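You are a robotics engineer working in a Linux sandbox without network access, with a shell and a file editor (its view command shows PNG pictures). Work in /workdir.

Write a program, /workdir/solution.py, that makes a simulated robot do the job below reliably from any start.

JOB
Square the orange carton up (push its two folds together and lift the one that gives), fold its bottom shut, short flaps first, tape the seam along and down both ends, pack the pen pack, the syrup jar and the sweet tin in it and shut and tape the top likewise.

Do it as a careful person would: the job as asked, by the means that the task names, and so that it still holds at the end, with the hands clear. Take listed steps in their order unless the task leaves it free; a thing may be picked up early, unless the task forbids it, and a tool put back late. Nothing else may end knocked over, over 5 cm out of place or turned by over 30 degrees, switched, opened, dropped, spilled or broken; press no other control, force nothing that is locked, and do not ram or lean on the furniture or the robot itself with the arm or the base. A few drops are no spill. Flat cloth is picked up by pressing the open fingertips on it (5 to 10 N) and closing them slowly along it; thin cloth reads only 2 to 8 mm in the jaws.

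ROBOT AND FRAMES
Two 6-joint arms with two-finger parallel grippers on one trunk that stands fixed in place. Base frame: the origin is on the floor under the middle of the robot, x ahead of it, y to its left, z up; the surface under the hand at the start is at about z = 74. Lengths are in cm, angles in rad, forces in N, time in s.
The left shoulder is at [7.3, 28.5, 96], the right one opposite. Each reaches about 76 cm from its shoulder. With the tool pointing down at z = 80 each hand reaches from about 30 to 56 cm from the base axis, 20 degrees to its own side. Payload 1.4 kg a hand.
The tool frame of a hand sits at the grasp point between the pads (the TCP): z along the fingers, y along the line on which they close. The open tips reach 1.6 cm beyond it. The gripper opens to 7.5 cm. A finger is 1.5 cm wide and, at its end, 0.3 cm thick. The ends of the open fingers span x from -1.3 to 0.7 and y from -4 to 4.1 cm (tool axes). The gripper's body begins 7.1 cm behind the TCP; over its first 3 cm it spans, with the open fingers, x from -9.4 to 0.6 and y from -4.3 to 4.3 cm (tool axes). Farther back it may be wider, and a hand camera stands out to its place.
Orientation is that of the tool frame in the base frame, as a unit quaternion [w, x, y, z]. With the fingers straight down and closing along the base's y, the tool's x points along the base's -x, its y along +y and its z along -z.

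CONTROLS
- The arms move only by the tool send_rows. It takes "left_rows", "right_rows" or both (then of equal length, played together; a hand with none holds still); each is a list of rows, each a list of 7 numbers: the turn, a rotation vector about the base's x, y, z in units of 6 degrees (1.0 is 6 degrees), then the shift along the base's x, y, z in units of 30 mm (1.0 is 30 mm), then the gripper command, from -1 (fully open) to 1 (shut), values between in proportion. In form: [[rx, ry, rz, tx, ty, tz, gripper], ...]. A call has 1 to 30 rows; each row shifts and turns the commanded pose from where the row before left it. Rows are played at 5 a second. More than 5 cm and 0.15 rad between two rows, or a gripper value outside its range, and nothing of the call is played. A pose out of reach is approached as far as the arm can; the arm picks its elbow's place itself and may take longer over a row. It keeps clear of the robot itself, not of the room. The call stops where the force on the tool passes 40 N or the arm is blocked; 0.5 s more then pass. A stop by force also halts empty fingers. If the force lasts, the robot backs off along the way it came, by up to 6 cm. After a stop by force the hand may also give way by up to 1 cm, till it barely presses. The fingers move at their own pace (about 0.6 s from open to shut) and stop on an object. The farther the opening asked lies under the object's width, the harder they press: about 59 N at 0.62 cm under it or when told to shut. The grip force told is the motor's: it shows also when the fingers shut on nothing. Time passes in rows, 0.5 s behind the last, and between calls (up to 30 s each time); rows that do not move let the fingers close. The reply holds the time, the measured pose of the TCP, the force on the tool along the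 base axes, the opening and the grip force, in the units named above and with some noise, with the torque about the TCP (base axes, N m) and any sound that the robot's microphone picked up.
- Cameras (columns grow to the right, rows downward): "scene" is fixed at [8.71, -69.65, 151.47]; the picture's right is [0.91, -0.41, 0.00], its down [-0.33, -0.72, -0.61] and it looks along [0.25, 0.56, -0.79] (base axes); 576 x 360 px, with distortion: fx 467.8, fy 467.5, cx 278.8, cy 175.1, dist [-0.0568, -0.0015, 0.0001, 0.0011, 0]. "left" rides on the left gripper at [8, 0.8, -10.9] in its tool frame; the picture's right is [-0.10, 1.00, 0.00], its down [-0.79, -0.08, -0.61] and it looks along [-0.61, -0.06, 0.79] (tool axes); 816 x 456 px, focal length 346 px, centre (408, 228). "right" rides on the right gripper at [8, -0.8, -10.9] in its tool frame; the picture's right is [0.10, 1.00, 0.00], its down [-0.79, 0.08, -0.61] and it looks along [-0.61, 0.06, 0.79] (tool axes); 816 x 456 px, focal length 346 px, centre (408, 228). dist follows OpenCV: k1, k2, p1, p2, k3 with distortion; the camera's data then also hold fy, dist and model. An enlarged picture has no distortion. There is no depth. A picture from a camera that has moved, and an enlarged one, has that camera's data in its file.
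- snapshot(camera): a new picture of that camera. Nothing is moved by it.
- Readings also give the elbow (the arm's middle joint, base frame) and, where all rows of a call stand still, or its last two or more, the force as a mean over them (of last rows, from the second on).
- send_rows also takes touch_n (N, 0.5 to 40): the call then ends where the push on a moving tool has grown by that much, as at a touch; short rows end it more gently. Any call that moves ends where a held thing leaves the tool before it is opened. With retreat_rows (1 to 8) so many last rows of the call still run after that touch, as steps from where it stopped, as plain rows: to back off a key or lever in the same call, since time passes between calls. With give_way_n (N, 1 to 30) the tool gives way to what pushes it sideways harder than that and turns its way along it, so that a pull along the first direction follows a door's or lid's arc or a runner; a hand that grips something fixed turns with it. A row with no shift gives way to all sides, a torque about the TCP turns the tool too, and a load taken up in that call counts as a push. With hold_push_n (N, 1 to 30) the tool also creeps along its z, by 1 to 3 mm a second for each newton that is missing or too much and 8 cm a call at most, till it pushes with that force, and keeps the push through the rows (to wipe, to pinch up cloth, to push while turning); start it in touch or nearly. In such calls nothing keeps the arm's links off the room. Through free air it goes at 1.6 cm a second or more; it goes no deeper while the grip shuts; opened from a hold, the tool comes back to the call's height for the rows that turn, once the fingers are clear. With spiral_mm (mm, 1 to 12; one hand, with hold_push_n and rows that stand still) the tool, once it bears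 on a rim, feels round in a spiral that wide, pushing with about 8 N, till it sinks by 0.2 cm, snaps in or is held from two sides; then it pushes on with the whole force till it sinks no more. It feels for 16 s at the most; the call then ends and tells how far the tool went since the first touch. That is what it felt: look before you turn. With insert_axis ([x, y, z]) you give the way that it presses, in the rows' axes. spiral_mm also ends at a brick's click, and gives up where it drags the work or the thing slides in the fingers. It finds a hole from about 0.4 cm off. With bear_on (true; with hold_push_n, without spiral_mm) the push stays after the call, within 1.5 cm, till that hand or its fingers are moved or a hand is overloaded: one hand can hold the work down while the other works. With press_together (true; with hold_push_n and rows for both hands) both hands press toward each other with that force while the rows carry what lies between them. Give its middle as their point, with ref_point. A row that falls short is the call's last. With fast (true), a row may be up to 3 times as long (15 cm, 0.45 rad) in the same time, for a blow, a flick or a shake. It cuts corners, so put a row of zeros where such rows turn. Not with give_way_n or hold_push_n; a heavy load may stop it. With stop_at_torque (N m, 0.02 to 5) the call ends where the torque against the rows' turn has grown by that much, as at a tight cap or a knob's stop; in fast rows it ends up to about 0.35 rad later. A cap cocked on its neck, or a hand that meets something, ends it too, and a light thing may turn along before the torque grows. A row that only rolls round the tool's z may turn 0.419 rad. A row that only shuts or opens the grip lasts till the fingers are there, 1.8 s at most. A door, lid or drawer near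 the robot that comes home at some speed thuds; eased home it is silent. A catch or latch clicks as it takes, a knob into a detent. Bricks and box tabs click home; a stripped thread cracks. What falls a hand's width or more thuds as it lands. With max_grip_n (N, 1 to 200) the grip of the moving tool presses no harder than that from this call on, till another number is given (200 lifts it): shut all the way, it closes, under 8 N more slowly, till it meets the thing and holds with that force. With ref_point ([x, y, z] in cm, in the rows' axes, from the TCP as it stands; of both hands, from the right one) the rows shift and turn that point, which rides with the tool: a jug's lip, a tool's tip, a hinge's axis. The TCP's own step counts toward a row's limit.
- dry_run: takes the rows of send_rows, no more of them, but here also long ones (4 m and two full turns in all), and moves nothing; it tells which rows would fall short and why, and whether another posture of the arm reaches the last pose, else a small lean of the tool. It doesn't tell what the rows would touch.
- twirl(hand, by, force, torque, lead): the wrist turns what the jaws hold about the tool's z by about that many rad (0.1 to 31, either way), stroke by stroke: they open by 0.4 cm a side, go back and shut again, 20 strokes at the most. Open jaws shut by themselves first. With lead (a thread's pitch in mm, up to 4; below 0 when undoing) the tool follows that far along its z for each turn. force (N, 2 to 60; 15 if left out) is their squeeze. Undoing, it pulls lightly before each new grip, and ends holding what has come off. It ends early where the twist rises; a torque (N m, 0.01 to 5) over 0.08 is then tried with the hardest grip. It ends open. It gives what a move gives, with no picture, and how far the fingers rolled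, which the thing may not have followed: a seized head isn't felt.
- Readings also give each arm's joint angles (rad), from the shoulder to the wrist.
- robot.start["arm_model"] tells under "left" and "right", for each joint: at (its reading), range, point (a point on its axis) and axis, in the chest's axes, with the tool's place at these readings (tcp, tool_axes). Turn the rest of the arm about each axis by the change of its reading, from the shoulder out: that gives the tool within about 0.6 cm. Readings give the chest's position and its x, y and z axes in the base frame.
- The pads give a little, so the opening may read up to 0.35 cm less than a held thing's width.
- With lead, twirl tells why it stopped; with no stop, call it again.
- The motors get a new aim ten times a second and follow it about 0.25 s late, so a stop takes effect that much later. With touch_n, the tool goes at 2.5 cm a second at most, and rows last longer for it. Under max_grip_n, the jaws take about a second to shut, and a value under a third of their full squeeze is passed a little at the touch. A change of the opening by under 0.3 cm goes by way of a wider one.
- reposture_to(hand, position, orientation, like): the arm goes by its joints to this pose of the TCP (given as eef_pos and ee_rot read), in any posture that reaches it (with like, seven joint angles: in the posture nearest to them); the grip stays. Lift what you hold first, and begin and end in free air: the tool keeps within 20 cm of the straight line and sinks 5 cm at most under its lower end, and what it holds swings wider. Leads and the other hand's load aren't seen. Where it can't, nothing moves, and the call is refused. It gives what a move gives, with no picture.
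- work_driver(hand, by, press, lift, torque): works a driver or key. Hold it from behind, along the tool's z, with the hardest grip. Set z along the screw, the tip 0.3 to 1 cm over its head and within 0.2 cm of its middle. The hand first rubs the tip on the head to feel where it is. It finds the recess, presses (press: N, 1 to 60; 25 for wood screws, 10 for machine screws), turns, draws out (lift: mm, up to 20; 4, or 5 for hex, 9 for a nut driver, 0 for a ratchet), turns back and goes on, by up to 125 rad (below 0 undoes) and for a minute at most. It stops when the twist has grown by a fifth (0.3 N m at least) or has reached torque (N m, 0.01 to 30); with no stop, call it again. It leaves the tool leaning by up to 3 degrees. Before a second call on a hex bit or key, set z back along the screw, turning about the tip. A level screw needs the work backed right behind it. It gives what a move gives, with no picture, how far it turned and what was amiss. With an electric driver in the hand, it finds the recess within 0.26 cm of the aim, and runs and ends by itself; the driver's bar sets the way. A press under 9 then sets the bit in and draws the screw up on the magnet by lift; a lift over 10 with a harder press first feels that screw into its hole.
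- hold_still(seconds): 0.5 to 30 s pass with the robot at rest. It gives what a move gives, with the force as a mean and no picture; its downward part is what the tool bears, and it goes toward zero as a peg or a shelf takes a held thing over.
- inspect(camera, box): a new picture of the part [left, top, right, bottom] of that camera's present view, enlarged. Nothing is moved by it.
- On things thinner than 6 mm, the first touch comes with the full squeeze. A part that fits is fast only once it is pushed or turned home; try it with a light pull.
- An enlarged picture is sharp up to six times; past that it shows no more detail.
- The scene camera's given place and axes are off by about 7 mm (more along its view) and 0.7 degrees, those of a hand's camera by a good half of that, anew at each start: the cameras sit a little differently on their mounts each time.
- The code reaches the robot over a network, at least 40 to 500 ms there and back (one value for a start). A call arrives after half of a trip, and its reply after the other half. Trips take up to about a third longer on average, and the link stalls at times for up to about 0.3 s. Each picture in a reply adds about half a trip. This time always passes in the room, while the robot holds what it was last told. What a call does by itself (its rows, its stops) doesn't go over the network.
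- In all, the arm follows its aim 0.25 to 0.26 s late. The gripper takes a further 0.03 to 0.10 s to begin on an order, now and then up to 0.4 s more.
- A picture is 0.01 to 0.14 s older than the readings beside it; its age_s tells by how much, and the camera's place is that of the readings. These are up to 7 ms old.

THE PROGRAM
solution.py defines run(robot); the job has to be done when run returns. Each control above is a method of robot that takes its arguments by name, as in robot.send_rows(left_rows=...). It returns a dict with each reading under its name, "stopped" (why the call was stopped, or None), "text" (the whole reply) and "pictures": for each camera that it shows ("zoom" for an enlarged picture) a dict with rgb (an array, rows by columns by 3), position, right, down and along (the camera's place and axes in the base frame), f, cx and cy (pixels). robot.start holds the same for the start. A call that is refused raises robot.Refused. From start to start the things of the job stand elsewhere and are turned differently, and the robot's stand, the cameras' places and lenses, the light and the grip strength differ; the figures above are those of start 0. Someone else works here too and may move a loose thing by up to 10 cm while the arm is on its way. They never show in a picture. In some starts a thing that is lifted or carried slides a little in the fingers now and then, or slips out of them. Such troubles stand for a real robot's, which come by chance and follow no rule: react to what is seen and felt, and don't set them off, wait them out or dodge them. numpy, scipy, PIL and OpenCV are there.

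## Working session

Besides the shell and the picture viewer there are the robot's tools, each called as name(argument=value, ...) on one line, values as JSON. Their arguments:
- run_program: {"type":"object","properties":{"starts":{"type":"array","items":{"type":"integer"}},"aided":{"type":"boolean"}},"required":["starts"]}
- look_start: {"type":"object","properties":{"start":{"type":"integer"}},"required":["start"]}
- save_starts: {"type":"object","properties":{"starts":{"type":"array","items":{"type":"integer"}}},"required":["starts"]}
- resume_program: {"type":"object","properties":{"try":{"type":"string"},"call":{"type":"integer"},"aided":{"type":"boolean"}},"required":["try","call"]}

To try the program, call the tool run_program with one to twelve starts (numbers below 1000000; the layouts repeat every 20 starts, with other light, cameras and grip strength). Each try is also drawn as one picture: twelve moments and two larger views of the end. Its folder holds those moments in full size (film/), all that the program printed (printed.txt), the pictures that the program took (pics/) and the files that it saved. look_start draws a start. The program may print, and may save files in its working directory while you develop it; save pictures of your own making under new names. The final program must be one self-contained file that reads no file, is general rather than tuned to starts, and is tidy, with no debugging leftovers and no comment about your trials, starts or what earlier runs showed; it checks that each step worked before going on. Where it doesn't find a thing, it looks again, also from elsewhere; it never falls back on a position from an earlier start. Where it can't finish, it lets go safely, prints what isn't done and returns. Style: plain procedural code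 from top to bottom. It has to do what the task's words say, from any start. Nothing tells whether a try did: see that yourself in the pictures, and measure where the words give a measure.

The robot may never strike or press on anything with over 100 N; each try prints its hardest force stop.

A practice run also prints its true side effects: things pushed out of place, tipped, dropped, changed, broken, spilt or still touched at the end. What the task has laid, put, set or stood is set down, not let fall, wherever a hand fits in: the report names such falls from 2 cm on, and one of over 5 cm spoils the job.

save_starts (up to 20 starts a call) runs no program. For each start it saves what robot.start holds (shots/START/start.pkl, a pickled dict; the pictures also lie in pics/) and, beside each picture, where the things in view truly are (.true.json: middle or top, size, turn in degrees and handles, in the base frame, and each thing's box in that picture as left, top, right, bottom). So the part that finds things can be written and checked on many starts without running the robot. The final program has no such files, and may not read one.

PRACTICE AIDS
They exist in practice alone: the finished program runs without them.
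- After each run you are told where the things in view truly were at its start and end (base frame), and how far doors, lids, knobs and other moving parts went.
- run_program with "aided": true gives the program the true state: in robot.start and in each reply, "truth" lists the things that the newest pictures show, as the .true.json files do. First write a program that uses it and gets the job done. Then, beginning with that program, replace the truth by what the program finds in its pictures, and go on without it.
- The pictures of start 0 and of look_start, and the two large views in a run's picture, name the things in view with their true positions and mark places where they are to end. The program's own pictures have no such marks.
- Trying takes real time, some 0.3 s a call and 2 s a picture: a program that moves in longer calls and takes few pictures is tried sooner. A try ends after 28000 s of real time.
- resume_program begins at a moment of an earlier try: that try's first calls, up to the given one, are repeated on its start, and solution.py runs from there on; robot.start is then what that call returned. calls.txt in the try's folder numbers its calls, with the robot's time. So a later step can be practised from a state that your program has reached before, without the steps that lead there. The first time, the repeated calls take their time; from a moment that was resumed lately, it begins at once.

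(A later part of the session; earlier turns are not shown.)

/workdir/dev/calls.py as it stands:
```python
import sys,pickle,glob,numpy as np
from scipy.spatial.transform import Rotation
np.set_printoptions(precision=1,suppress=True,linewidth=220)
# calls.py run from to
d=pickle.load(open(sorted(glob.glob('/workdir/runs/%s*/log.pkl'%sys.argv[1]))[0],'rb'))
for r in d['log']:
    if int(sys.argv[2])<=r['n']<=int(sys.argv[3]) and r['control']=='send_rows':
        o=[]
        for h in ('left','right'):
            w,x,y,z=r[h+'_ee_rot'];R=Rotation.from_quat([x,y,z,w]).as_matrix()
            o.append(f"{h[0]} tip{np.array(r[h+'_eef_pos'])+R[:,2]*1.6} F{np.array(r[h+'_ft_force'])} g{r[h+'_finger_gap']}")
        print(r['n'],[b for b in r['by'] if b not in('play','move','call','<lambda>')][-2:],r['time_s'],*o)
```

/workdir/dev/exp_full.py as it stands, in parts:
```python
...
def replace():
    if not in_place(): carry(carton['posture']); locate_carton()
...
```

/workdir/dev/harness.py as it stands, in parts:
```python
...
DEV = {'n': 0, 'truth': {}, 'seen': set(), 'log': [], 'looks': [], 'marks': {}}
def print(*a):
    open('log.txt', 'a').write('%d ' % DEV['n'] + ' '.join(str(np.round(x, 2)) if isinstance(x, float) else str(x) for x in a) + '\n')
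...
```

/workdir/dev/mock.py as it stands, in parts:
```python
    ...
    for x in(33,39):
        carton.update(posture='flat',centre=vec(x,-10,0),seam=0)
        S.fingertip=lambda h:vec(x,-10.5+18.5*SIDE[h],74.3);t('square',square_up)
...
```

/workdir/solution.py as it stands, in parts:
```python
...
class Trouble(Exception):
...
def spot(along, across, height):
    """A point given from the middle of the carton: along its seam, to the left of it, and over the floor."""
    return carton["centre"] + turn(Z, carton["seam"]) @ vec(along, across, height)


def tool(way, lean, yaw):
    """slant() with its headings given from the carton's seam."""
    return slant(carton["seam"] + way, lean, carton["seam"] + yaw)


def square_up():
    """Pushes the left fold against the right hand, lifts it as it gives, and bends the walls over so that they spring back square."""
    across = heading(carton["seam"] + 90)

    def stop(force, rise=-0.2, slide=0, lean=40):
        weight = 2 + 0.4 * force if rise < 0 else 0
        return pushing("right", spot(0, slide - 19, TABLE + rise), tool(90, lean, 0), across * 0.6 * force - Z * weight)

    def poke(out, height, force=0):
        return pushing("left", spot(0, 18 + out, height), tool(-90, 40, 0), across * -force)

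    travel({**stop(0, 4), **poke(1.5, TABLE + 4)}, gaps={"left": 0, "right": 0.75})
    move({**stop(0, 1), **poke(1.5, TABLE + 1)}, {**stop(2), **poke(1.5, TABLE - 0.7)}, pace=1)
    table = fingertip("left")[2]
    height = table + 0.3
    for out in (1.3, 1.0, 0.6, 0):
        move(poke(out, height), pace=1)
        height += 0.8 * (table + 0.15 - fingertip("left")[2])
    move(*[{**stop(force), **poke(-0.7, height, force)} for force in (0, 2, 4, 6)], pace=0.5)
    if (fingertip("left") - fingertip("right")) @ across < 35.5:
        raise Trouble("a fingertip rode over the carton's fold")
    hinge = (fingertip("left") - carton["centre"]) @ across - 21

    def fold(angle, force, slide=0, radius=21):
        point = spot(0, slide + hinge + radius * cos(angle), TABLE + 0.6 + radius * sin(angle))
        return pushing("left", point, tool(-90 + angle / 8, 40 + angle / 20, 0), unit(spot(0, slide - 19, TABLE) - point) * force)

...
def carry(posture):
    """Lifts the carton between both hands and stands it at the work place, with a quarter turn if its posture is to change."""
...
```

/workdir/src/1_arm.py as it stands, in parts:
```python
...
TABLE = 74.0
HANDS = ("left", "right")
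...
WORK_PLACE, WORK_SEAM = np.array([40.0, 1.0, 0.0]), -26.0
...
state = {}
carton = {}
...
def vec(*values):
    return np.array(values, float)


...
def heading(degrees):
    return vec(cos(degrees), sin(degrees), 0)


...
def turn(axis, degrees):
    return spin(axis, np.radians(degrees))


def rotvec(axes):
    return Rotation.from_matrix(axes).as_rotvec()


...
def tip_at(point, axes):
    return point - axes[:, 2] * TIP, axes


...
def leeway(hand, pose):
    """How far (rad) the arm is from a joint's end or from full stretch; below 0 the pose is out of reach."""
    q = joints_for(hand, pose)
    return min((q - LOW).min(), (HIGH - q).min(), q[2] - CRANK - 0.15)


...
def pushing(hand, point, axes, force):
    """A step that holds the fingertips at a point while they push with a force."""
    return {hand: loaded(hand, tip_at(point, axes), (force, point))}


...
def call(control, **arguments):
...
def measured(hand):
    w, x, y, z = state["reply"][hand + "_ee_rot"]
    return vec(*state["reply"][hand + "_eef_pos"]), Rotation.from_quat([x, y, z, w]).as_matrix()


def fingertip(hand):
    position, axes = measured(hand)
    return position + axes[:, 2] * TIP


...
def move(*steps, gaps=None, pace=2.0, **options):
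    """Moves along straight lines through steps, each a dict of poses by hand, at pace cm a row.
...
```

run_program(starts=[0,4,5,13], aided=true)

```text
start 0: the program ran to its end; ended at 41 s after 26 calls; force stops 0; side effects: none; picture: runs/056_start0/film.png
truly, at the start (base frame, cm): orange carton middle [31.5, -17.5, 74.2], turned -90.0 degrees; pen pack middle [38.4, 0.1, 75.1], turned -3.0 degrees; orange carton inside top [26.5, -17.5, 81.8], turned -90.0 degrees; syrup jar middle [19.3, 6.8, 75.9], turned 12.0 degrees; sweet tin middle [32.1, 18.5, 75.4], turned 17.0 degrees; orange carton back wall middle [31.5, -32.5, 75.1], turned to 178.0 degrees (shut 90.0, open 0.0); orange carton left bottom flap middle [22.5, -14.5, 74.8], turned to 0.0 degrees (shut 90.0, open 0.0); orange carton left wall middle [31.5, -14.5, 74.8], turned to 2.0 degrees (shut 90.0, open 0.0); orange carton back bottom flap middle [22.1, -32.5, 75.1], turned to 0.0 degrees (shut 90.0, open 0.0); orange carton right wall middle [31.5, -35.5, 74.4], turned to 2.0 degrees (shut 90.0, open 0.0); orange carton back top flap middle [40.9, -32.5, 75.1], turned to 0.0 degrees (shut 90.0, open 0.0); orange carton front bottom flap middle [22.1, -17.5, 74.2], turned to 0.0 degrees (shut 90.0, open 0.0); orange carton front top flap middle [40.9, -17.5, 74.2], turned to 0.0 degrees (shut 90.0, open 0.0); orange carton left top flap middle [40.5, -14.5, 74.8], turned to 0.0 degrees (shut 90.0, open 0.0); orange carton right bottom flap middle [22.5, -35.5, 74.4], turned to -0.0 degrees (shut 90.0, open 0.0); orange carton right top flap middle [40.5, -35.5, 74.4], turned to -0.0 degrees (shut 90.0, open 0.0)
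truly, at the end (base frame, cm): orange carton middle [31.5, -17.5, 74.2], turned -90.0 degrees; pen pack middle [46.7, 20.3, 75.1], turned 1.0 degrees; orange carton inside top [26.5, -17.5, 81.8], turned -90.0 degrees; syrup jar middle [16.7, 2.0, 75.9], turned 11.0 degrees; sweet tin middle [57.9, 18.3, 75.4], turned 28.0 degrees; orange carton left bottom flap middle [22.5, -14.5, 74.8], turned to 0.0 degrees (shut 90.0, open 0.0); orange carton left wall middle [31.5, -14.5, 74.8], turned to 2.0 degrees (shut 90.0, open 0.0); orange carton front bottom flap middle [22.1, -17.5, 74.2], turned to 0.0 degrees (shut 90.0, open 0.0); orange carton right bottom flap middle [22.5, -35.5, 74.4], turned to -0.0 degrees (shut 90.0, open 0.0); orange carton left top flap middle [40.5, -14.5, 74.8], turned to 0.0 degrees (shut 90.0, open 0.0); orange carton back bottom flap middle [22.1, -32.5, 75.1], turned to 0.0 degrees (shut 90.0, open 0.0); orange carton right wall middle [31.5, -35.5, 74.4], turned to 2.0 degrees (shut 90.0, open 0.0); orange carton back wall middle [31.5, -32.5, 75.1], turned to 178.0 degrees (shut 90.0, open 0.0); orange carton front top flap middle [40.9, -17.5, 74.2], turned to 0.0 degrees (shut 90.0, open 0.0); red tape gun middle [34.9, -58.8, 76.9], turned 5.0 degrees; orange carton right top flap middle [40.5, -35.5, 74.4], turned to -0.0 degrees (shut 90.0, open 0.0)
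truly, parts that move: orange carton back wall turns from 90 (shut) to 0 (open) degrees: 178 at the start, 178 to 178 on the way, 178 at the end; orange carton left bottom flap turns from 90 (shut) to 0 (open) degrees: 0 at the start, 0 to 0 on the way, 0 at the end; orange carton left wall turns from 90 (shut) to 0 (open) degrees: 2 at the start, 2 to 2 on the way, 2 at the end; orange carton back bottom flap turns from 90 (shut) to 0 (open) degrees: 0 at the start, 0 to 0 on the way, 0 at the end; orange carton right wall turns from 90 (shut) to 0 (open) degrees: 2 at the start, 2 to 2 on the way, 2 at the end; orange carton back top flap turns from 90 (shut) to 0 (open) degrees: 0 at the start, 0 to 0 on the way, 0 at the end; orange carton front bottom flap turns from 90 (shut) to 0 (open) degrees: 0 at the start, 0 to 0 on the way, 0 at the end; orange carton front top flap turns from 90 (shut) to 0 (open) degrees: 0 at the start, 0 to 0 on the way, 0 at the end

start 4: the program ran to its end; ended at 128 s after 60 calls; force stops 0; side effects: kit carton is still touched; kit carton back is still touched; picture: runs/056_start4/film.png
truly, at the start (base frame, cm): orange carton middle [39.0, -9.3, 74.2], turned -95.0 degrees; pen pack middle [37.7, 11.9, 75.1], turned -137.0 degrees; orange carton inside top [34.1, -8.8, 81.8], turned -95.0 degrees; syrup jar middle [63.6, 18.1, 75.9], turned -62.0 degrees; sweet tin middle [55.0, 23.4, 75.4], turned 67.0 degrees; orange carton left bottom flap middle [30.3, -5.5, 74.8], turned to 0.0 degrees (shut 90.0, open 0.0); orange carton front bottom flap middle [29.7, -8.5, 74.2], turned to 0.0 degrees (shut 90.0, open 0.0); orange carton left wall middle [39.3, -6.2, 74.8], turned to 2.0 degrees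 (shut 90.0, open 0.0); orange carton back bottom flap middle [28.4, -23.4, 75.1], turned to 0.0 degrees (shut 90.0, open 0.0); orange carton right bottom flap middle [28.6, -26.4, 74.4], turned to -0.0 degrees (shut 90.0, open 0.0); orange carton back wall middle [37.8, -24.2, 75.1], turned to 178.0 degrees (shut 90.0, open 0.0); orange carton left top flap middle [48.2, -7.0, 74.8], turned to 0.0 degrees (shut 90.0, open 0.0); orange carton right wall middle [37.5, -27.2, 74.4], turned to 2.0 degrees (shut 90.0, open 0.0); orange carton front top flap middle [48.4, -10.0, 74.2], turned to 0.0 degrees (shut 90.0, open 0.0); orange carton back top flap middle [47.1, -25.0, 75.1], turned to 0.0 degrees (shut 90.0, open 0.0); orange carton right top flap middle [46.5, -27.9, 74.4], turned to -0.0 degrees (shut 90.0, open 0.0)
truly, at the end (base frame, cm): orange carton middle [46.1, 5.4, 87.2], turned 164.0 degrees; pen pack middle [38.6, 23.7, 75.1], turned 2.0 degrees; syrup jar middle [49.9, 18.0, 75.9], turned -66.0 degrees; sweet tin middle [55.0, 23.4, 75.4], turned 67.0 degrees; orange carton back wall middle [35.8, -5.9, 87.3], turned to 117.5 degrees (shut 90.0, open 0.0); orange carton back bottom flap middle [35.8, -5.9, 96.6], turned to 0.0 degrees (shut 90.0, open 0.0); orange carton front bottom flap middle [46.1, 5.5, 96.6], turned to 0.1 degrees (shut 90.0, open 0.0); orange carton front top flap middle [46.0, 5.4, 77.8], turned to 0.5 degrees (shut 90.0, open 0.0); orange carton back top flap middle [35.7, -5.9, 77.9], turned to 0.2 degrees (shut 90.0, open 0.0); orange carton right wall middle [30.7, 2.7, 87.2], turned to 62.5 degrees (shut 90.0, open 0.0); orange carton left wall middle [51.2, -3.2, 87.2], turned to 62.5 degrees (shut 90.0, open 0.0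); orange carton right bottom flap middle [30.7, 2.7, 96.2], turned to 0.0 degrees (shut 90.0, open 0.0); orange carton left bottom flap middle [51.2, -3.1, 96.2], turned to 0.0 degrees (shut 90.0, open 0.0); orange carton right top flap middle [30.7, 2.7, 78.2], turned to 0.5 degrees (shut 90.0, open 0.0); orange carton left top flap middle [51.1, -3.2, 78.2], turned to 0.0 degrees (shut 90.0, open 0.0); leaflet middle [70.4, -11.5, 87.3], turned -79.0 degrees
truly, parts that move: orange carton left bottom flap turns from 90 (shut) to 0 (open) degrees: 0 at the start, 0 to 0 on the way, 0 at the end; orange carton front bottom flap turns from 90 (shut) to 0 (open) degrees: 0 at the start, 0 to 0.1 on the way, 0.1 at the end; orange carton left wall turns from 90 (shut) to 0 (open) degrees: 2 at the start, 2 to 132.5 on the way, 62.5 at the end; orange carton back bottom flap turns from 90 (shut) to 0 (open) degrees: 0 at the start, 0 to 0 on the way, 0 at the end; orange carton right bottom flap turns from 90 (shut) to 0 (open) degrees: -0 at the start, -0 to -0 on the way, 0 at the end; orange carton back wall turns from 90 (shut) to 0 (open) degrees: 178 at the start, 47.5 to 178 on the way, 117.5 at the end; orange carton left top flap turns from 90 (shut) to 0 (open) degrees: 0 at the start, 0 to 0 on the way, 0 at the end; orange carton right wall turns from 90 (shut) to 0 (open) degrees: 2 at the start, 2 to 132.5 on the way, 62.5 at the end

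start 5: the program ran to its end; ended at 90 s after 43 calls; force stops 0; side effects: none; picture: runs/056_start5/film.png
truly, at the start (base frame, cm): orange carton middle [48.9, -13.7, 74.2], turned -81.0 degrees; pen pack middle [61.1, 6.4, 75.1], turned -178.0 degrees; orange carton inside top [44.0, -14.5, 81.8], turned -81.0 degrees; syrup jar middle [50.7, 20.3, 75.9], turned 130.0 degrees; sweet tin middle [47.5, 2.7, 75.4], turned -25.0 degrees; orange carton front bottom flap middle [39.7, -15.2, 74.2], turned to 0.0 degrees (shut 90.0, open 0.0); orange carton left bottom flap middle [39.6, -12.2, 74.8], turned to 0.0 degrees (shut 90.0, open 0.0); orange carton back bottom flap middle [42.1, -30.0, 75.1], turned to 0.0 degrees (shut 90.0, open 0.0); orange carton left wall middle [48.5, -10.7, 74.8], turned to 2.0 degrees (shut 90.0, open 0.0); orange carton back wall middle [51.3, -28.5, 75.1], turned to 178.0 degrees (shut 90.0, open 0.0); orange carton right wall middle [51.8, -31.5, 74.4], turned to 2.0 degrees (shut 90.0, open 0.0); orange carton left top flap middle [57.3, -9.3, 74.8], turned to 0.0 degrees (shut 90.0, open 0.0); orange carton front top flap middle [58.2, -12.2, 74.2], turned to 0.0 degrees (shut 90.0, open 0.0); orange carton back top flap middle [60.6, -27.0, 75.1], turned to 0.0 degrees (shut 90.0, open 0.0); red tape gun middle [47.9, -56.4, 76.9], turned -21.0 degrees
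truly, at the end (base frame, cm): orange carton middle [38.8, -1.9, 74.2], turned -91.0 degrees; pen pack middle [36.2, 20.1, 75.1], turned -179.0 degrees; orange carton inside top [33.9, -1.8, 81.8], turned -91.0 degrees; syrup jar middle [50.7, 20.3, 75.9], turned 130.0 degrees; sweet tin middle [57.9, 16.3, 75.4], turned -4.0 degrees; orange carton right wall middle [38.5, -19.9, 74.4], turned to 2.0 degrees (shut 90.0, open 0.0); orange carton back wall middle [38.6, -16.8, 75.1], turned to 178.0 degrees (shut 90.0, open 0.0); orange carton left wall middle [38.9, 1.2, 74.8], turned to 2.0 degrees (shut 90.0, open 0.0); orange carton right bottom flap middle [29.5, -19.7, 74.4], turned to -0.0 degrees (shut 90.0, open 0.0); orange carton back top flap middle [48.0, -17.0, 75.1], turned to 0.1 degrees (shut 90.0, open 0.0); orange carton left bottom flap middle [29.9, 1.3, 74.8], turned to 0.1 degrees (shut 90.0, open 0.0); orange carton back bottom flap middle [29.2, -16.7, 75.1], turned to 0.0 degrees (shut 90.0, open 0.0); orange carton left top flap middle [47.9, 1.0, 74.8], turned to 0.1 degrees (shut 90.0, open 0.0); orange carton front bottom flap middle [29.5, -1.7, 74.2], turned to 0.0 degrees (shut 90.0, open 0.0); orange carton front top flap middle [48.2, -2.0, 74.2], turned to -0.0 degrees (shut 90.0, open 0.0); red tape gun middle [47.9, -56.4, 76.9], turned -21.0 degrees
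truly, parts that move: orange carton front bottom flap turns from 90 (shut) to 0 (open) degrees: 0 at the start, 0 to 0.1 on the way, 0 at the end; orange carton left bottom flap turns from 90 (shut) to 0 (open) degrees: 0 at the start, 0 to 0.1 on the way, 0.1 at the end; orange carton back bottom flap turns from 90 (shut) to 0 (open) degrees: 0 at the start, 0 to 0 on the way, 0 at the end; orange carton left wall turns from 90 (shut) to 0 (open) degrees: 2 at the start, 2 to 2 on the way, 2 at the end; orange carton back wall turns from 90 (shut) to 0 (open) degrees: 178 at the start, 178 to 178 on the way, 178 at the end; orange carton right wall turns from 90 (shut) to 0 (open) degrees: 2 at the start, 2 to 2 on the way, 2 at the end; orange carton left top flap turns from 90 (shut) to 0 (open) degrees: 0 at the start, 0 to 0.1 on the way, 0.1 at the end; orange carton front top flap turns from 90 (shut) to 0 (open) degrees: 0 at the start, 0 to 0 on the way, -0 at the end

start 13: the program ran to its end; ended at 6 s after 6 calls; force stops 0; side effects: none; picture: runs/056_start13/film.png
truly, at the start (base frame, cm): orange carton middle [31.0, -22.0, 74.2], turned -111.0 degrees; pen pack middle [38.6, 19.8, 75.1], turned 7.0 degrees; orange carton inside top [26.4, -20.3, 81.8], turned -111.0 degrees; syrup jar middle [20.5, 9.9, 75.9], turned -8.0 degrees; sweet tin middle [32.1, 3.2, 75.4], turned -7.0 degrees; orange carton left wall middle [32.1, -19.2, 74.8], turned to 2.0 degrees (shut 90.0, open 0.0); orange carton back wall middle [25.6, -36.0, 75.1], turned to 178.0 degrees (shut 90.0, open 0.0); orange carton left bottom flap middle [23.7, -16.0, 74.8], turned to 0.0 degrees (shut 90.0, open 0.0); orange carton left top flap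 middle [40.5, -22.5, 74.8], turned to 0.0 degrees (shut 90.0, open 0.0); orange carton front bottom flap middle [22.3, -18.7, 74.2], turned to 0.0 degrees (shut 90.0, open 0.0); orange carton front top flap middle [39.8, -25.4, 74.2], turned to 0.0 degrees (shut 90.0, open 0.0); orange carton back bottom flap middle [16.9, -32.6, 75.1], turned to 0.0 degrees (shut 90.0, open 0.0); orange carton back top flap middle [34.4, -39.4, 75.1], turned to 0.0 degrees (shut 90.0, open 0.0); orange carton right wall middle [24.5, -38.8, 74.4], turned to 2.0 degrees (shut 90.0, open 0.0); orange carton right bottom flap middle [16.1, -35.6, 74.4], turned to -0.0 degrees (shut 90.0, open 0.0); orange carton right top flap middle [32.9, -42.1, 74.4], turned to -0.0 degrees (shut 90.0, open 0.0)
truly, at the end (base frame, cm): orange carton middle [31.0, -22.0, 74.2], turned -111.0 degrees; pen pack middle [38.6, 19.8, 75.1], turned 7.0 degrees; orange carton inside top [26.4, -20.3, 81.8], turned -111.0 degrees; syrup jar middle [20.5, 9.9, 75.9], turned -8.0 degrees; sweet tin middle [32.1, 3.2, 75.4], turned -7.0 degrees; orange carton left bottom flap middle [23.7, -16.0, 74.8], turned to 0.0 degrees (shut 90.0, open 0.0); orange carton right wall middle [24.5, -38.8, 74.4], turned to 2.0 degrees (shut 90.0, open 0.0); orange carton back wall middle [25.6, -36.0, 75.1], turned to 178.0 degrees (shut 90.0, open 0.0); orange carton right bottom flap middle [16.1, -35.6, 74.4], turned to -0.0 degrees (shut 90.0, open 0.0); orange carton back bottom flap middle [16.9, -32.6, 75.1], turned to 0.0 degrees (shut 90.0, open 0.0); orange carton front bottom flap middle [22.3, -18.7, 74.2], turned to 0.0 degrees (shut 90.0, open 0.0); orange carton right top flap middle [32.9, -42.1, 74.4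], turned to -0.0 degrees (shut 90.0, open 0.0); orange carton back top flap middle [34.4, -39.4, 75.1], turned to 0.0 degrees (shut 90.0, open 0.0); orange carton left wall middle [32.1, -19.2, 74.8], turned to 2.0 degrees (shut 90.0, open 0.0); red tape gun middle [43.4, -57.5, 76.9], turned 7.0 degrees; orange carton left top flap middle [40.5, -22.5, 74.8], turned to 0.0 degrees (shut 90.0, open 0.0)
truly, parts that move: orange carton left wall turns from 90 (shut) to 0 (open) degrees: 2 at the start, 2 to 2 on the way, 2 at the end; orange carton back wall turns from 90 (shut) to 0 (open) degrees: 178 at the start, 178 to 178 on the way, 178 at the end; orange carton left bottom flap turns from 90 (shut) to 0 (open) degrees: 0 at the start, 0 to 0 on the way, 0 at the end; orange carton left top flap turns from 90 (shut) to 0 (open) degrees: 0 at the start, 0 to 0 on the way, 0 at the end; orange carton front bottom flap turns from 90 (shut) to 0 (open) degrees: 0 at the start, 0 to 0 on the way, 0 at the end; orange carton front top flap turns from 90 (shut) to 0 (open) degrees: 0 at the start, 0 to 0 on the way, 0 at the end; orange carton back bottom flap turns from 90 (shut) to 0 (open) degrees: 0 at the start, 0 to 0 on the way, 0 at the end; orange carton back top flap turns from 90 (shut) to 0 (open) degrees: 0 at the start, 0 to 0 on the way, 0 at the end
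```

```bash
cd /workdir && ./lg | sed "s/array//g; s/'tape gun.*//; s/posture=//"
```

```text
#### runs/056_start0
0 == survey 0s 03:25:38
5 flat centre=[ 31.5 -25. ] seam=0
5 {'pen pack': (([38.4,  0.1]), -3), 'syrup jar': (([19.3,  6.8]), 0), 'sweet tin': (([32.1, 18.5]), 0), 
5 == park 2s 03:25:45
15 {'pen pack': (([46. , 20.5]), 0), 'syrup jar': (([19.3,  6.8]), 0), 'sweet tin': (([32.1, 18.5]), 0), 
25 {'pen pack': (([46. , 20.5]), 0), 'syrup jar': (([19.3,  6.8]), 0), 'sweet tin': (([58.1, 18.5]), 0), 
26   ! ['travel', 'move', 'move', 'play'] {'left hand out of reach, approached as far as the arm can': "row 12 (row 12: the arm would meet the robot's body; short by 2.2 cm and 0.052 rad)"}
26 EXC Trouble("row 12 (row 12: the arm would meet the robot's body; short by 2.2 cm and 0.052 rad)") ['experiment:925', 'steps:923', 's_park:898', 'park_next_good:539', 'shift:482', 'take:421', 'travel:344', 'move:858', 'move:286', 'play:266']
#### runs/056_start13
0 == survey 0s 03:25:38
5 flat centre=[ 28.3 -29. ] seam=-21
5 {'pen pack': (([38.6, 19.8]), 7), 'syrup jar': (([20.5,  9.9]), 0), 'sweet tin': (([32.1,  3.2]), 0), 
5 == park 2s 03:25:45
6   ! ['travel', 'move', 'move', 'play'] {'left hand out of reach, approached as far as the arm can': "row 6 (row 6: the arm would meet the robot's body; short by 1.7 cm and 0.052 rad)"}
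6 EXC Trouble("row 6 (row 6: the arm would meet the robot's body; short by 1.7 cm and 0.052 rad)") ['experiment:925', 'steps:923', 's_park:898', 'park_next_good:539', 'shift:482', 'take:421', 'travel:344', 'move:858', 'move:286', 'play:266']
#### runs/056_start4
0 == survey 0s 03:25:38
5 flat centre=[ 38.3 -16.8] seam=-5
5 {'pen pack': (([37.7, 11.9]), -137), 'syrup jar': (([63.6, 18.1]), 0), 'sweet tin': (([55. , 23.4]), 0), 
5 == park 2s 03:25:46
15 {'pen pack': (([38. , 23.4]), 0), 'syrup jar': (([63.6, 18.1]), 0), 'sweet tin': (([55. , 23.4]), 0), 
25 {'pen pack': (([38. , 23.4]), 0), 'syrup jar': (([49.9, 17.4]), 0), 'sweet tin': (([55. , 23.4]), 0), 
27 {'pen pack': (([38.6, 23.7]), 2), 'syrup jar': (([49.9, 18. ]), 0), 'sweet tin': (([55. , 23.4]), 0), 
27 == flat 44s 03:26:31
29 flat centre=[ 38.3 -16.8] seam=-5
35 flat centre=[ 37.5 -10.7] seam=0
35 == square 57s 03:26:48
51 tube centre=[36.7 -4.8] seam=4 shear=6
51 == upend 101s 03:27:44
58 inverted centre=[41.1  0. ] seam=-18 shear=26 far=0 near=0 left=0 right=0
58 == short 121s 03:28:05
60 EXC Trouble('the hands did not close on the carton') ['experiment:925', 'steps:923', 's_short:909', 'replace:908', 'carry:638']
#### runs/056_start5
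0 == survey 0s 03:25:39
5 flat centre=[ 50.1 -21.1] seam=9
5 {'pen pack': (([61.1,  6.4]), -178), 'syrup jar': (([50.7, 20.3]), 0), 'sweet tin': (([47.5,  2.7]), 0), 
5 == park 2s 03:25:47
15 {'pen pack': (([36. , 20.5]), 0), 'syrup jar': (([50.7, 20.3]), 0), 'sweet tin': (([47.5,  2.7]), 0), 
25 {'pen pack': (([36. , 20.5]), 0), 'syrup jar': (([50.7, 20.3]), 0), 'sweet tin': (([58.1, 16.5]), 0), 
27 {'pen pack': (([36.2, 20.1]), -179), 'syrup jar': (([50.7, 20.3]), 0), 'sweet tin': (([57.9, 16.3]), 0), 
27 == flat 52s 03:26:37
29 flat centre=[ 50.1 -21.1] seam=9
35 flat centre=[ 38.8 -10.6] seam=0
35 == square 70s 03:26:59
43 EXC Trouble('the fold slipped off the fingertips') ['experiment:925', 'steps:923', 's_square:905', 'square_up:606']
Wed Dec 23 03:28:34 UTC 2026
```

```bash
cd /workdir; python3 dev/calls.py 056_start4 52 56; python3 dev/calls.py 056_start5 36 43;  python3 dev/calls.py 056_start4 37 43; cat > sheet <<'E'
#!/usr/bin/env python3
import sys,glob,os
from PIL import Image,ImageDraw
# sheet [run-prefix|-] [cols] [from] [to] [scale] [filter] ; filter 'film' = film frames
a=sys.argv[1:]+[None]*6
d=sorted(glob.glob('/workdir/runs/*'))
d=d[-1] if a[0] in(None,'-') else [x for x in d if os.path.basename(x).startswith(a[0])][0]
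cols=int(a[1] or 3);fs=sorted(glob.glob(d+'/film/*')) if a[5]=='film' else [f for f in sorted(glob.glob(d+'/pics/*.png')) if not os.path.basename(f).startswith('000') and (a[5] or '') in os.path.basename(f)]
fs=fs[int(a[2] or 0):int(a[3] or 999)];sc=float(a[4] or 1);w,h=int(576*sc),int((360 if a[5] in('film','zoom','scene') else 322)*sc)
W=Image.new('RGB',(w*cols,h*((len(fs)+cols-1)//cols)))
for k,f in enumerate(fs):
    i=Image.open(f).convert('RGB');i=i.resize((w,int(i.height*w/i.width)),Image.LANCZOS);ImageDraw.Draw(i).text((3,3),os.path.basename(f)[:-4],fill=(0,255,255));W.paste(i,(k%cols*w,k//cols*h))
W.save('/workdir/v/a.png');print(d,len(fs))
E
./sheet 056_start4 2 -8 99 1
```

```text
52 ['carry', 'travel'] 106.7 l tip[36.   7.1 85. ] F[-0.9  1.2  2.9] g0.0 r tip[ 37.8 -17.1  84.8] F[ 0.9 -0.6  0.9] g6.01
53 ['s_upend', 'carry'] 108.7 l tip[36.1  2.5 85.4] F[-0.5  5.7 -1.7] g0.0 r tip[ 37.1 -12.5  84.7] F[-5.6 -6.6  2.5] g6.01
54 ['s_upend', 'carry'] 113.6 l tip[41.7  6.3 89.7] F[-4.9  0.5  1.2] g0.0 r tip[36.9 -5.7 89.2] F[ 0.  -2.1  2.5] g6.01
55 ['s_upend', 'carry'] 116.8 l tip[44.9 11.5 87.1] F[-4.6 -1.3 -0.1] g0.0 r tip[34.3 -9.8 86.7] F[-0.7  1.3 -1.2] g6.01
56 ['settle', 'travel'] 121.4 l tip[ 22.8  11.6 103.2] F[-1.3  2.7 -4.1] g7.5 r tip[ 29.5 -16.  103.3] F[ 0.7 -0.4 -0.7] g7.5
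36 ['square_up', 'travel'] 74.2 l tip[39.   8.9 78.3] F[ 0.  -0.5  1.6] g0.0 r tip[ 38.7 -29.8  78. ] F[-1.8  0.2  0.7] g0.7
37 ['s_square', 'square_up'] 76.5 l tip[38.9  8.9 73.5] F[ 4.  -0.1 -2. ] g0.0 r tip[ 39.  -29.7  73.6] F[ 1.8 -1.5  0.5] g0.7
38 ['s_square', 'square_up'] 77.6 l tip[38.8  8.9 73.6] F[ 3.4 -1.3 -2.3] g0.0 r tip[ 39.  -29.7  73.6] F[ 0.3 -1.   2. ] g0.7
39 ['s_square', 'square_up'] 78.8 l tip[38.6  8.6 73.7] F[-0.3  1.1 -1.2] g0.0 r tip[ 39.  -29.7  73.6] F[ 1. -1.  1.] g0.7
40 ['s_square', 'square_up'] 79.9 l tip[38.5  8.2 73.7] F[ 1.  -0.4 -0.3] g0.0 r tip[ 39.  -29.7  73.6] F[ 0.8 -0.5  3.1] g0.7
41 ['s_square', 'square_up'] 81.1 l tip[38.6  7.6 73.9] F[-0.7  0.5  0.8] g0.0 r tip[ 39.  -29.7  73.6] F[ 0.5 -0.1  1.5] g0.7
42 ['s_square', 'square_up'] 83.6 l tip[38.6  6.9 74. ] F[-1.4  7.7  1.5] g0.0 r tip[ 39.  -29.7  73.6] F[-0.5 -4.   3.3] g0.64
43 ['s_square', 'square_up'] 89.5 l tip[38.3  1.7 85.7] F[-1.   0.8 -1.1] g0.0 r tip[ 38.7 -28.2  73.6] F[-4.5  2.2  3.9] g0.7
37 ['s_square', 'square_up'] 62.0 l tip[37.6  8.8 74. ] F[-5.8  2.2  6.8] g0.0 r tip[ 37.7 -29.8  74. ] F[ 0.  -2.   4.6] g0.71
38 ['s_square', 'square_up'] 63.0 l tip[37.5  8.7 74.2] F[ 2.6 -1.2 -4.2] g0.0 r tip[ 37.7 -29.8  74. ] F[-0.9 -0.5  4. ] g0.71
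39 ['s_square', 'square_up'] 63.8 l tip[37.4  8.4 74.3] F[ 2.6  0.8 -2. ] g0.0 r tip[ 37.7 -29.8  74. ] F[-0.7  0.   4.2] g0.71
40 ['s_square', 'square_up'] 64.6 l tip[37.4  8.  74.3] F[-0.8  0.8 -0.5] g0.0 r tip[ 37.7 -29.8  74. ] F[-0.8 -1.1  3.9] g0.71
41 ['s_square', 'square_up'] 65.4 l tip[37.4  7.4 74.2] F[-3.1  0.4  1.6] g0.0 r tip[ 37.7 -29.8  74. ] F[-0.6  0.4  3.5] g0.71
42 ['s_square', 'square_up'] 67.6 l tip[37.6  5.9 74.5] F[1.9 4.2 0.3] g0.0 r tip[ 37.7 -29.7  74. ] F[ 5.  -6.8  2.8] g0.67
43 ['s_square', 'square_up'] 73.2 l tip[37.2  3.1 84.6] F[-0.1  9.1  1.3] g0.0 r tip[ 37.7 -29.7  74. ] F[ 1.6 -5.6  5.4] g0.61
/workdir/runs/056_start4 8
```

View /workdir/v/a.png

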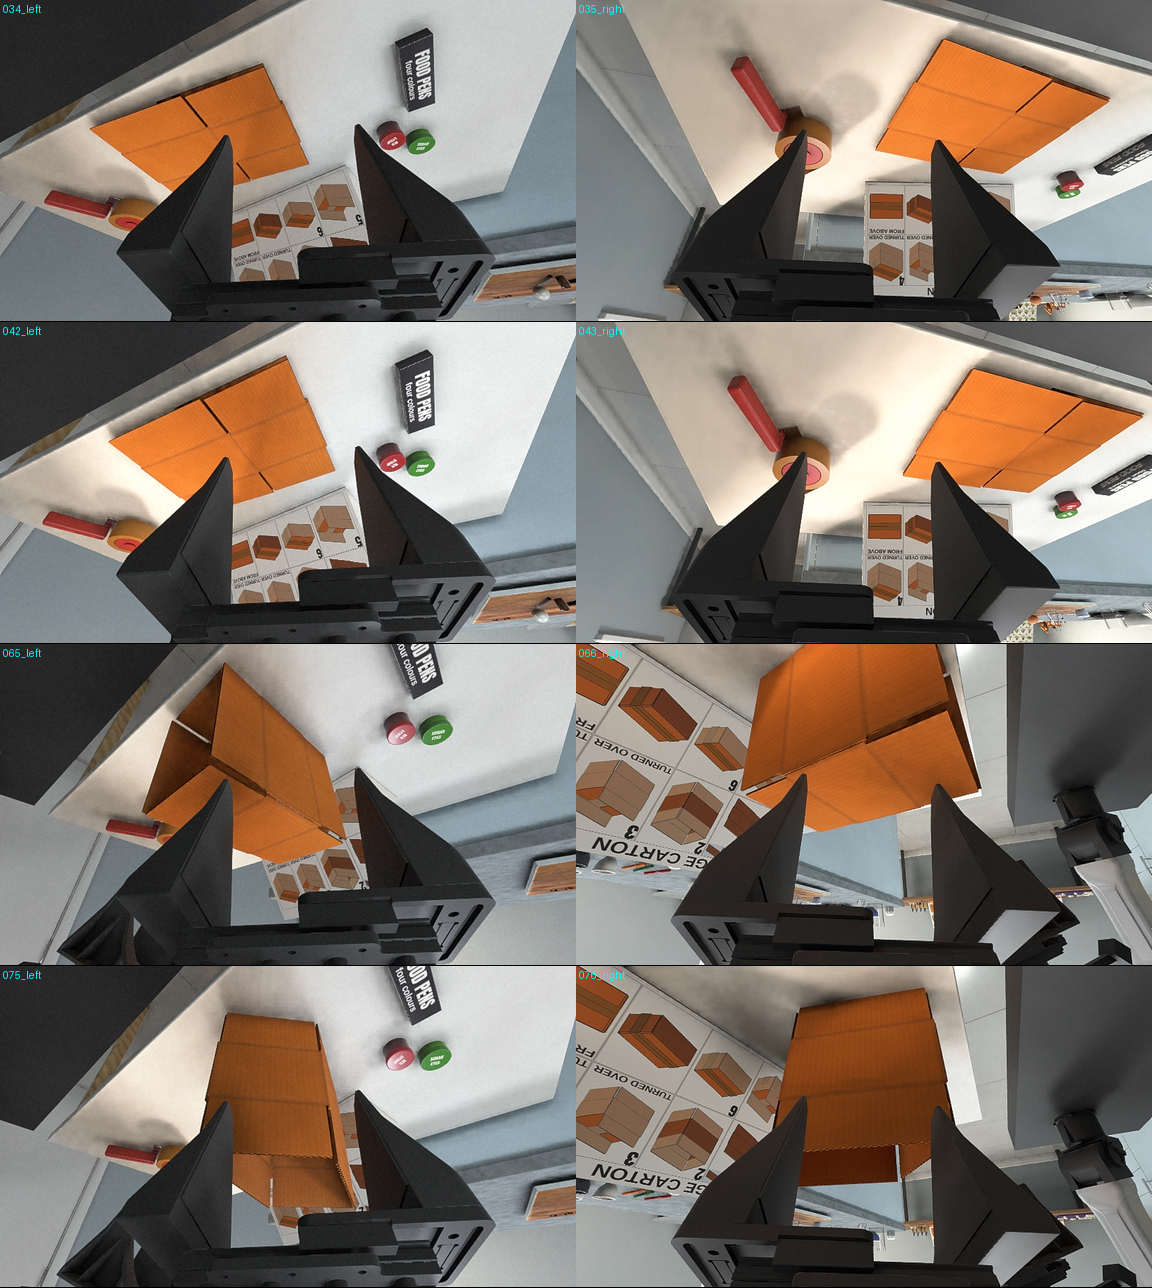

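```bash
cd /workdir && python3 - <<'E'
s=open('src/3_job.py').read()
s=s.replace('''    def stop(force, rise=-0.2, slide=0, lean=40):
        weight = 2 + 0.4 * force if rise < 0 else 0
        return pushing("right", spot(0, slide - 19, TABLE + rise), tool''','''    def stop(force, rise=0, slide=0, lean=40):
        weight = 3 + 0.4 * force if rise == 0 else 0
        return pushing("right", spot(0, slide - 19, table["right"] + rise), tool''')
s=s.replace('''so that they spring back square."""
    across = heading(carton["seam"] + 90)
''','''so that they spring back square."""
    across, table = heading(carton["seam"] + 90), dict.fromkeys(HANDS, TABLE)
''')
s=s.replace('''{**stop(2), **poke(1.5, TABLE - 0.7)}, pace=1)
    table = fingertip("left")[2]
    height = table + 0.3
    for out in (1.3, 1.0, 0.6, 0):
        move(poke(out, height), pace=1)
        height += 0.8 * (table + 0.15 - fingertip("left")[2])
''','''{**stop(0, -1.7), **poke(1.5, TABLE - 1.7)}, pace=1)
    table = {hand: fingertip(hand)[2] + 0.1 for hand in HANDS}
    height = table["left"] + 0.3
    for out in (1.5, 1.0, 0.6, 0):
        move({**stop(0), **poke(out, height)}, pace=1)
        height += 0.8 * (table["left"] + 0.15 - fingertip("left")[2])
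''')
open('src/3_job.py','w').write(s)
E
./mk 056_start4 upend <<'E'
def peek(cam=None):
    call('snapshot',camera='scene'); T=DEV['truth']; P=lambda n: vec(*T[n]['centre'])
    print('wall',T['back wall']['now'],'yaw',T['orange carton']['yaw'],T['orange carton'].get('tilt'),'front',P('orange carton'),'l-front',fingertip('left')-P('orange carton'),'r-back',fingertip('right')-P('back wall'),[vec(*state['reply'][h+'_ft_force']) for h in HANDS],np.degrees(rotvec(measured('right')[1]@state['pose']['right'][1].T)))
def experiment():
    DEV['film']=1; carry('inverted')
E
```

```text
resume at call 51
```

resume_program(try="056_start4", call=51, aided=true)

```text
start 4: the program ran to its end; ended at 127 s after 33 calls; force stops 0; side effects: none; picture: runs/057_start4/film.png
truly, at the start (base frame, cm): orange carton middle [39.0, -9.3, 74.2], turned -95.0 degrees; pen pack middle [37.7, 11.9, 75.1], turned -137.0 degrees; orange carton inside top [34.1, -8.8, 81.8], turned -95.0 degrees; syrup jar middle [63.6, 18.1, 75.9], turned -62.0 degrees; sweet tin middle [55.0, 23.4, 75.4], turned 67.0 degrees; orange carton left bottom flap middle [30.3, -5.5, 74.8], turned to 0.0 degrees (shut 90.0, open 0.0); orange carton front bottom flap middle [29.7, -8.5, 74.2], turned to 0.0 degrees (shut 90.0, open 0.0); orange carton left wall middle [39.3, -6.2, 74.8], turned to 2.0 degrees (shut 90.0, open 0.0); orange carton back bottom flap middle [28.4, -23.4, 75.1], turned to 0.0 degrees (shut 90.0, open 0.0); orange carton right bottom flap middle [28.6, -26.4, 74.4], turned to -0.0 degrees (shut 90.0, open 0.0); orange carton back wall middle [37.8, -24.2, 75.1], turned to 178.0 degrees (shut 90.0, open 0.0); orange carton left top flap middle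 [48.2, -7.0, 74.8], turned to 0.0 degrees (shut 90.0, open 0.0); orange carton right wall middle [37.5, -27.2, 74.4], turned to 2.0 degrees (shut 90.0, open 0.0); orange carton front top flap middle [48.4, -10.0, 74.2], turned to 0.0 degrees (shut 90.0, open 0.0); orange carton back top flap middle [47.1, -25.0, 75.1], turned to 0.0 degrees (shut 90.0, open 0.0); orange carton right top flap middle [46.5, -27.9, 74.4], turned to -0.0 degrees (shut 90.0, open 0.0)
truly, at the end (base frame, cm): orange carton middle [43.2, 7.6, 87.1], turned 162.0 degrees; pen pack middle [38.6, 23.7, 75.1], turned 2.0 degrees; syrup jar middle [49.9, 18.0, 75.9], turned -66.0 degrees; sweet tin middle [55.0, 23.4, 75.4], turned 67.0 degrees; orange carton back wall middle [36.0, -6.0, 87.1], turned to 100.3 degrees (shut 90.0, open 0.0); orange carton front bottom flap middle [43.2, 7.6, 96.5], turned to 0.1 degrees (shut 90.0, open 0.0); orange carton back bottom flap middle [36.0, -6.0, 96.5], turned to 0.0 degrees (shut 90.0, open 0.0); orange carton back top flap middle [36.0, -6.0, 77.8], turned to 0.0 degrees (shut 90.0, open 0.0); orange carton front top flap middle [43.2, 7.5, 77.8], turned to 1.3 degrees (shut 90.0, open 0.0); orange carton left wall middle [49.7, -2.5, 87.1], turned to 79.7 degrees (shut 90.0, open 0.0); orange carton right wall middle [29.4, 4.1, 87.1], turned to 79.7 degrees (shut 90.0, open 0.0); orange carton left bottom flap middle [49.7, -2.5, 96.1], turned to 0.0 degrees (shut 90.0, open 0.0); orange carton right bottom flap middle [29.4, 4.1, 96.1], turned to 0.0 degrees (shut 90.0, open 0.0); orange carton left top flap middle [49.7, -2.5, 78.2], turned to 0.0 degrees (shut 90.0, open 0.0); leaflet middle [70.4, -11.5, 87.3], turned -79.0 degrees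; red tape gun middle [46.3, -52.9, 76.9], turned 24.0 degrees
truly, parts that move: orange carton left bottom flap turns from 90 (shut) to 0 (open) degrees: 0 at the start, 0 to 0 on the way, 0 at the end; orange carton front bottom flap turns from 90 (shut) to 0 (open) degrees: 0 at the start, 0 to 0.1 on the way, 0.1 at the end; orange carton left wall turns from 90 (shut) to 0 (open) degrees: 2 at the start, 2 to 132.5 on the way, 79.7 at the end; orange carton back bottom flap turns from 90 (shut) to 0 (open) degrees: 0 at the start, 0 to 0 on the way, 0 at the end; orange carton right bottom flap turns from 90 (shut) to 0 (open) degrees: -0 at the start, -0 to -0 on the way, 0 at the end; orange carton back wall turns from 90 (shut) to 0 (open) degrees: 178 at the start, 47.5 to 178 on the way, 100.3 at the end; orange carton left top flap turns from 90 (shut) to 0 (open) degrees: 0 at the start, 0 to 0 on the way, 0 at the end; orange carton right wall turns from 90 (shut) to 0 (open) degrees: 2 at the start, 2 to 132.5 on the way, 79.7 at the end
```

```bash
cd /workdir && ./lg | sed "s/array//g"; ./sheet - 4 -12 99 0.55 scene
```

```text
#### runs/057_start4
54 wall 95.6 yaw -86.0 84 front [36.1  2.8 84.8] l-front [-0.3  0.3  0. ] r-back [ 0.2 -0.7 -0.3] [([-0.4,  0.9,  0.6]), ([ 1.3, -0.9, -1.3])] [0.3 0.2 0. ]
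56 wall 96.3 yaw -87.0 84 front [36.4  2.8 84.9] l-front [-0.3 -0.4  0.6] r-back [ 0.1 -0.2 -0. ] [([1.4, 3.3, 0.9]), ([-0.6, -3.1, -0.4])] [-2.5 -0.  -2.6]
58 wall 96.6 yaw -109.0 84 front [36.4  2.8 86. ] l-front [-0.3 -0.4  0.6] r-back [ 0.1  0.  -0. ] [([-0.5,  3.2, -2.9]), ([-2.3, -1.8, -4.4])] [-2.6  1.3 -2.4]
60 wall 96.6 yaw -149.0 83 front [37.1  3.4 87.7] l-front [-0.3 -0.3  0.7] r-back [ 0.1 -0.   0. ] [([ 2. ,  2.1, -2.6]), ([ 0.3, -3. , -2.9])] [-2.2  1.3 -2.1]
62 wall 96.6 yaw -165.0 83 front [37.6  4.1 89.3] l-front [-0.2 -0.4  0.6] r-back [0.1 0.  0. ] [([-3.6,  3.9, -3.9]), ([-6.5, -4.9, -1.6])] [-2.2  1.9 -2. ]
64 wall 96.8 yaw -179.0 85 front [38.4  4.5 90.5] l-front [-0.2 -0.3  0.9] r-back [0.3 0.  0.6] [([-5.7,  3.9, -2.4]), ([-6.6, -5.2, -0.7])] [-2.2  1.5 -1.6]
66 wall 96.8 yaw 179.0 85 front [39.   5.1 91.2] l-front [-0.2 -0.3  0.9] r-back [ 0.5 -0.   0.7] [([-5.3,  2.9, -2.9]), ([ 0.3, -3.3, -0.1])] [-2.2  1.5 -1.4]
68 wall 97.0 yaw 176.0 84 front [39.5  5.6 91.5] l-front [-0.1 -0.3  1. ] r-back [0.6 0.  0.5] [([-5.7,  3.3, -2.5]), ([-3.7, -2.4, -0.3])] [-1.8  1.3 -0.9]
70 wall 97.7 yaw 174.0 83 front [40.2  6.  91.2] l-front [-0.1 -0.2  1.1] r-back [ 0.7 -0.   0.4] [([-6.7,  3.7, -3.6]), ([-5.1, -2. ,  0. ])] [-1.8  1.7 -1.1]
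72 wall 98.3 yaw 171.0 84 front [40.6  6.5 90.9] l-front [-0.1 -0.3  1.1] r-back [ 0.8 -0.1  0.3] [([-8.4,  4.5, -2.7]), ([ 3.3, -4.2, -0.4])] [-1.7  1.7 -0.9]
74 wall 98.3 yaw 168.0 84 front [41.2  7.  90.1] l-front [ 0.1 -0.3  1.1] r-back [ 0.8 -0.1  0.1] [([-7.6,  2.2, -0.9]), ([ 0.2, -3.8,  1.3])] [-1.5  1.4 -0.8]
76 wall 98.3 yaw 166.0 85 front [41.6  7.5 89.1] l-front [ 0.2 -0.4  0.9] r-back [ 0.9 -0.  -0.1] [([-6.4,  3.5, -1.5]), ([ 0.8, -3.9,  2.2])] [-1.2  1.1 -0.7]
78 wall 99.3 yaw 162.0 88 front [42.8  7.7 88.5] l-front [-0.3 -0.3  0.4] r-back [ 0.8 -0.  -0.2] [([-0.7,  3.4,  1.6]), ([-0.5, -4.6,  2.6])] [-0.   0.6 -0.2]
80 wall 100.1 yaw 163.0 88 front [43.1  7.6 87.1] l-front [-0.4 -0.3  0.5] r-back [ 0.4  0.1 -0.2] [([5.6, 4.6, 2.1]), ([-2.9, -4.4,  1.6])] [0.5 1.3 0.1]
82 wall 100.3 yaw 162.0 90 front [43.2  7.6 87.1] l-front [-0.1  0.2 -0.3] r-back [ 0.2 -0.2 -0.3] [([-7.2,  0.3, -1.1]), ([ 2.1, -1.5,  1.1])] [ 0.7 -0.7  0.2]
84 wall 100.3 yaw 162.0 90 front [43.2  7.6 87.1] l-front [1.8 4.  0.1] r-back [-1.8 -3.8 -0.4] [([-2.3, -0.5,  1.6]), ([-0.9,  2.1, -0.7])] [0.1 0.6 0. ]
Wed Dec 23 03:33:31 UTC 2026
/workdir/runs/057_start4 12
```

```bash
cd /workdir && python3 - <<'E'
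import pickle
d=pickle.load(open('runs/055_start15/log.pkl','rb'))
for r in d['log']:
    if 'crease' in r['by'] and min(r['left_finger_gap'],r['right_finger_gap'])<7 : print(r['n'],[(r[h+'_finger_gap'],r[h+'_gripper_force']) for h in('left','right')],end='; ')
d=pickle.load(open('runs/051_start18/log.pkl','rb'));print()
for r in d['log']:
    if 'crease' in r['by'] and any(0.3<r[h+'_finger_gap']<7 for h in('left','right')): print(r['n'],[(r[h+'_finger_gap'],r[h+'_gripper_force']) for h in('left','right')],end='; ')
E
cat > /tmp/m.py <<'E'
import sys;sys.path.insert(0,'/workdir/dev')
from mock import *
print()
for ds,dx,dy in((0,0,0),(9,0,0),(-9,0,0),(0,2.5,0),(0,0,-2.5)):
  carton.update(posture='inverted',centre=WORK_PLACE+vec(dx,dy,0),seam=WORK_SEAM+ds);across=heading(carton['seam']+90);o=[]
  for tilt in(3,0,-4):
    for rate in(1.6,2.2):
      def f(inward,rise):
        axes=turn(across,tilt)@tool(-90,22+rate*max(rise-1,0),-90)
        return leeway('left',tip_at(spot(-10.6+inward,2,92.3+rise)-axes[:,1]*3.75,axes))
      o.append('%.2f/%.2f/%.2f'%(f(3.5,9.5),f(3.5,5.5),f(4.7,1.8)))
  print(ds,dx,dy,*o)
E
python3 /tmp/m.py
```

```text
85 [(0.0, 42.4), (7.48, 0.1)]; 86 [(0.0, 42.7), (7.48, 0.1)]; 87 [(0.0, 42.4), (1.27, 15.2)]; 88 [(0.0, 42.1), (7.47, 0.0)]; 89 [(0.0, 42.4), (7.47, 0.1)]; 94 [(1.71, 3.5), (7.47, 0.1)]; 246 [(0.0, 40.7), (7.5, 0.0)]; 247 [(0.0, 40.8), (7.5, 0.1)]; 248 [(0.0, 39.9), (1.78, 4.8)]; 249 [(0.0, 39.8), (7.47, 0.5)]; 250 [(0.0, 40.3), (7.46, 0.0)]; 255 [(1.64, 3.9), (7.46, 0.2)]; 
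73 [(0.0, 34.9), (3.34, 27.3)]; 81 [(3.42, 21.9), (7.49, 0.1)]; 
0 0 0 -0.01/0.15/0.27 -0.01/0.15/0.27 0.06/0.22/0.35 0.06/0.23/0.35 0.16/0.32/0.45 0.16/0.32/0.45
9 0 0 0.16/0.28/0.37 0.19/0.30/0.37 0.23/0.35/0.44 0.27/0.37/0.45 0.33/0.45/0.54 0.36/0.46/0.54
-9 0 0 -0.19/0.02/0.17 -0.22/0.00/0.17 -0.11/0.09/0.24 -0.14/0.08/0.24 -0.01/0.18/0.34 -0.05/0.17/0.34
0 2.5 0 -0.07/0.10/0.22 -0.07/0.10/0.22 0.01/0.18/0.30 0.00/0.18/0.30 0.12/0.28/0.41 0.11/0.28/0.41
0 0 -2.5 0.02/0.17/0.28 0.03/0.18/0.28 0.10/0.25/0.36 0.11/0.26/0.36 0.20/0.35/0.46 0.21/0.36/0.46
```

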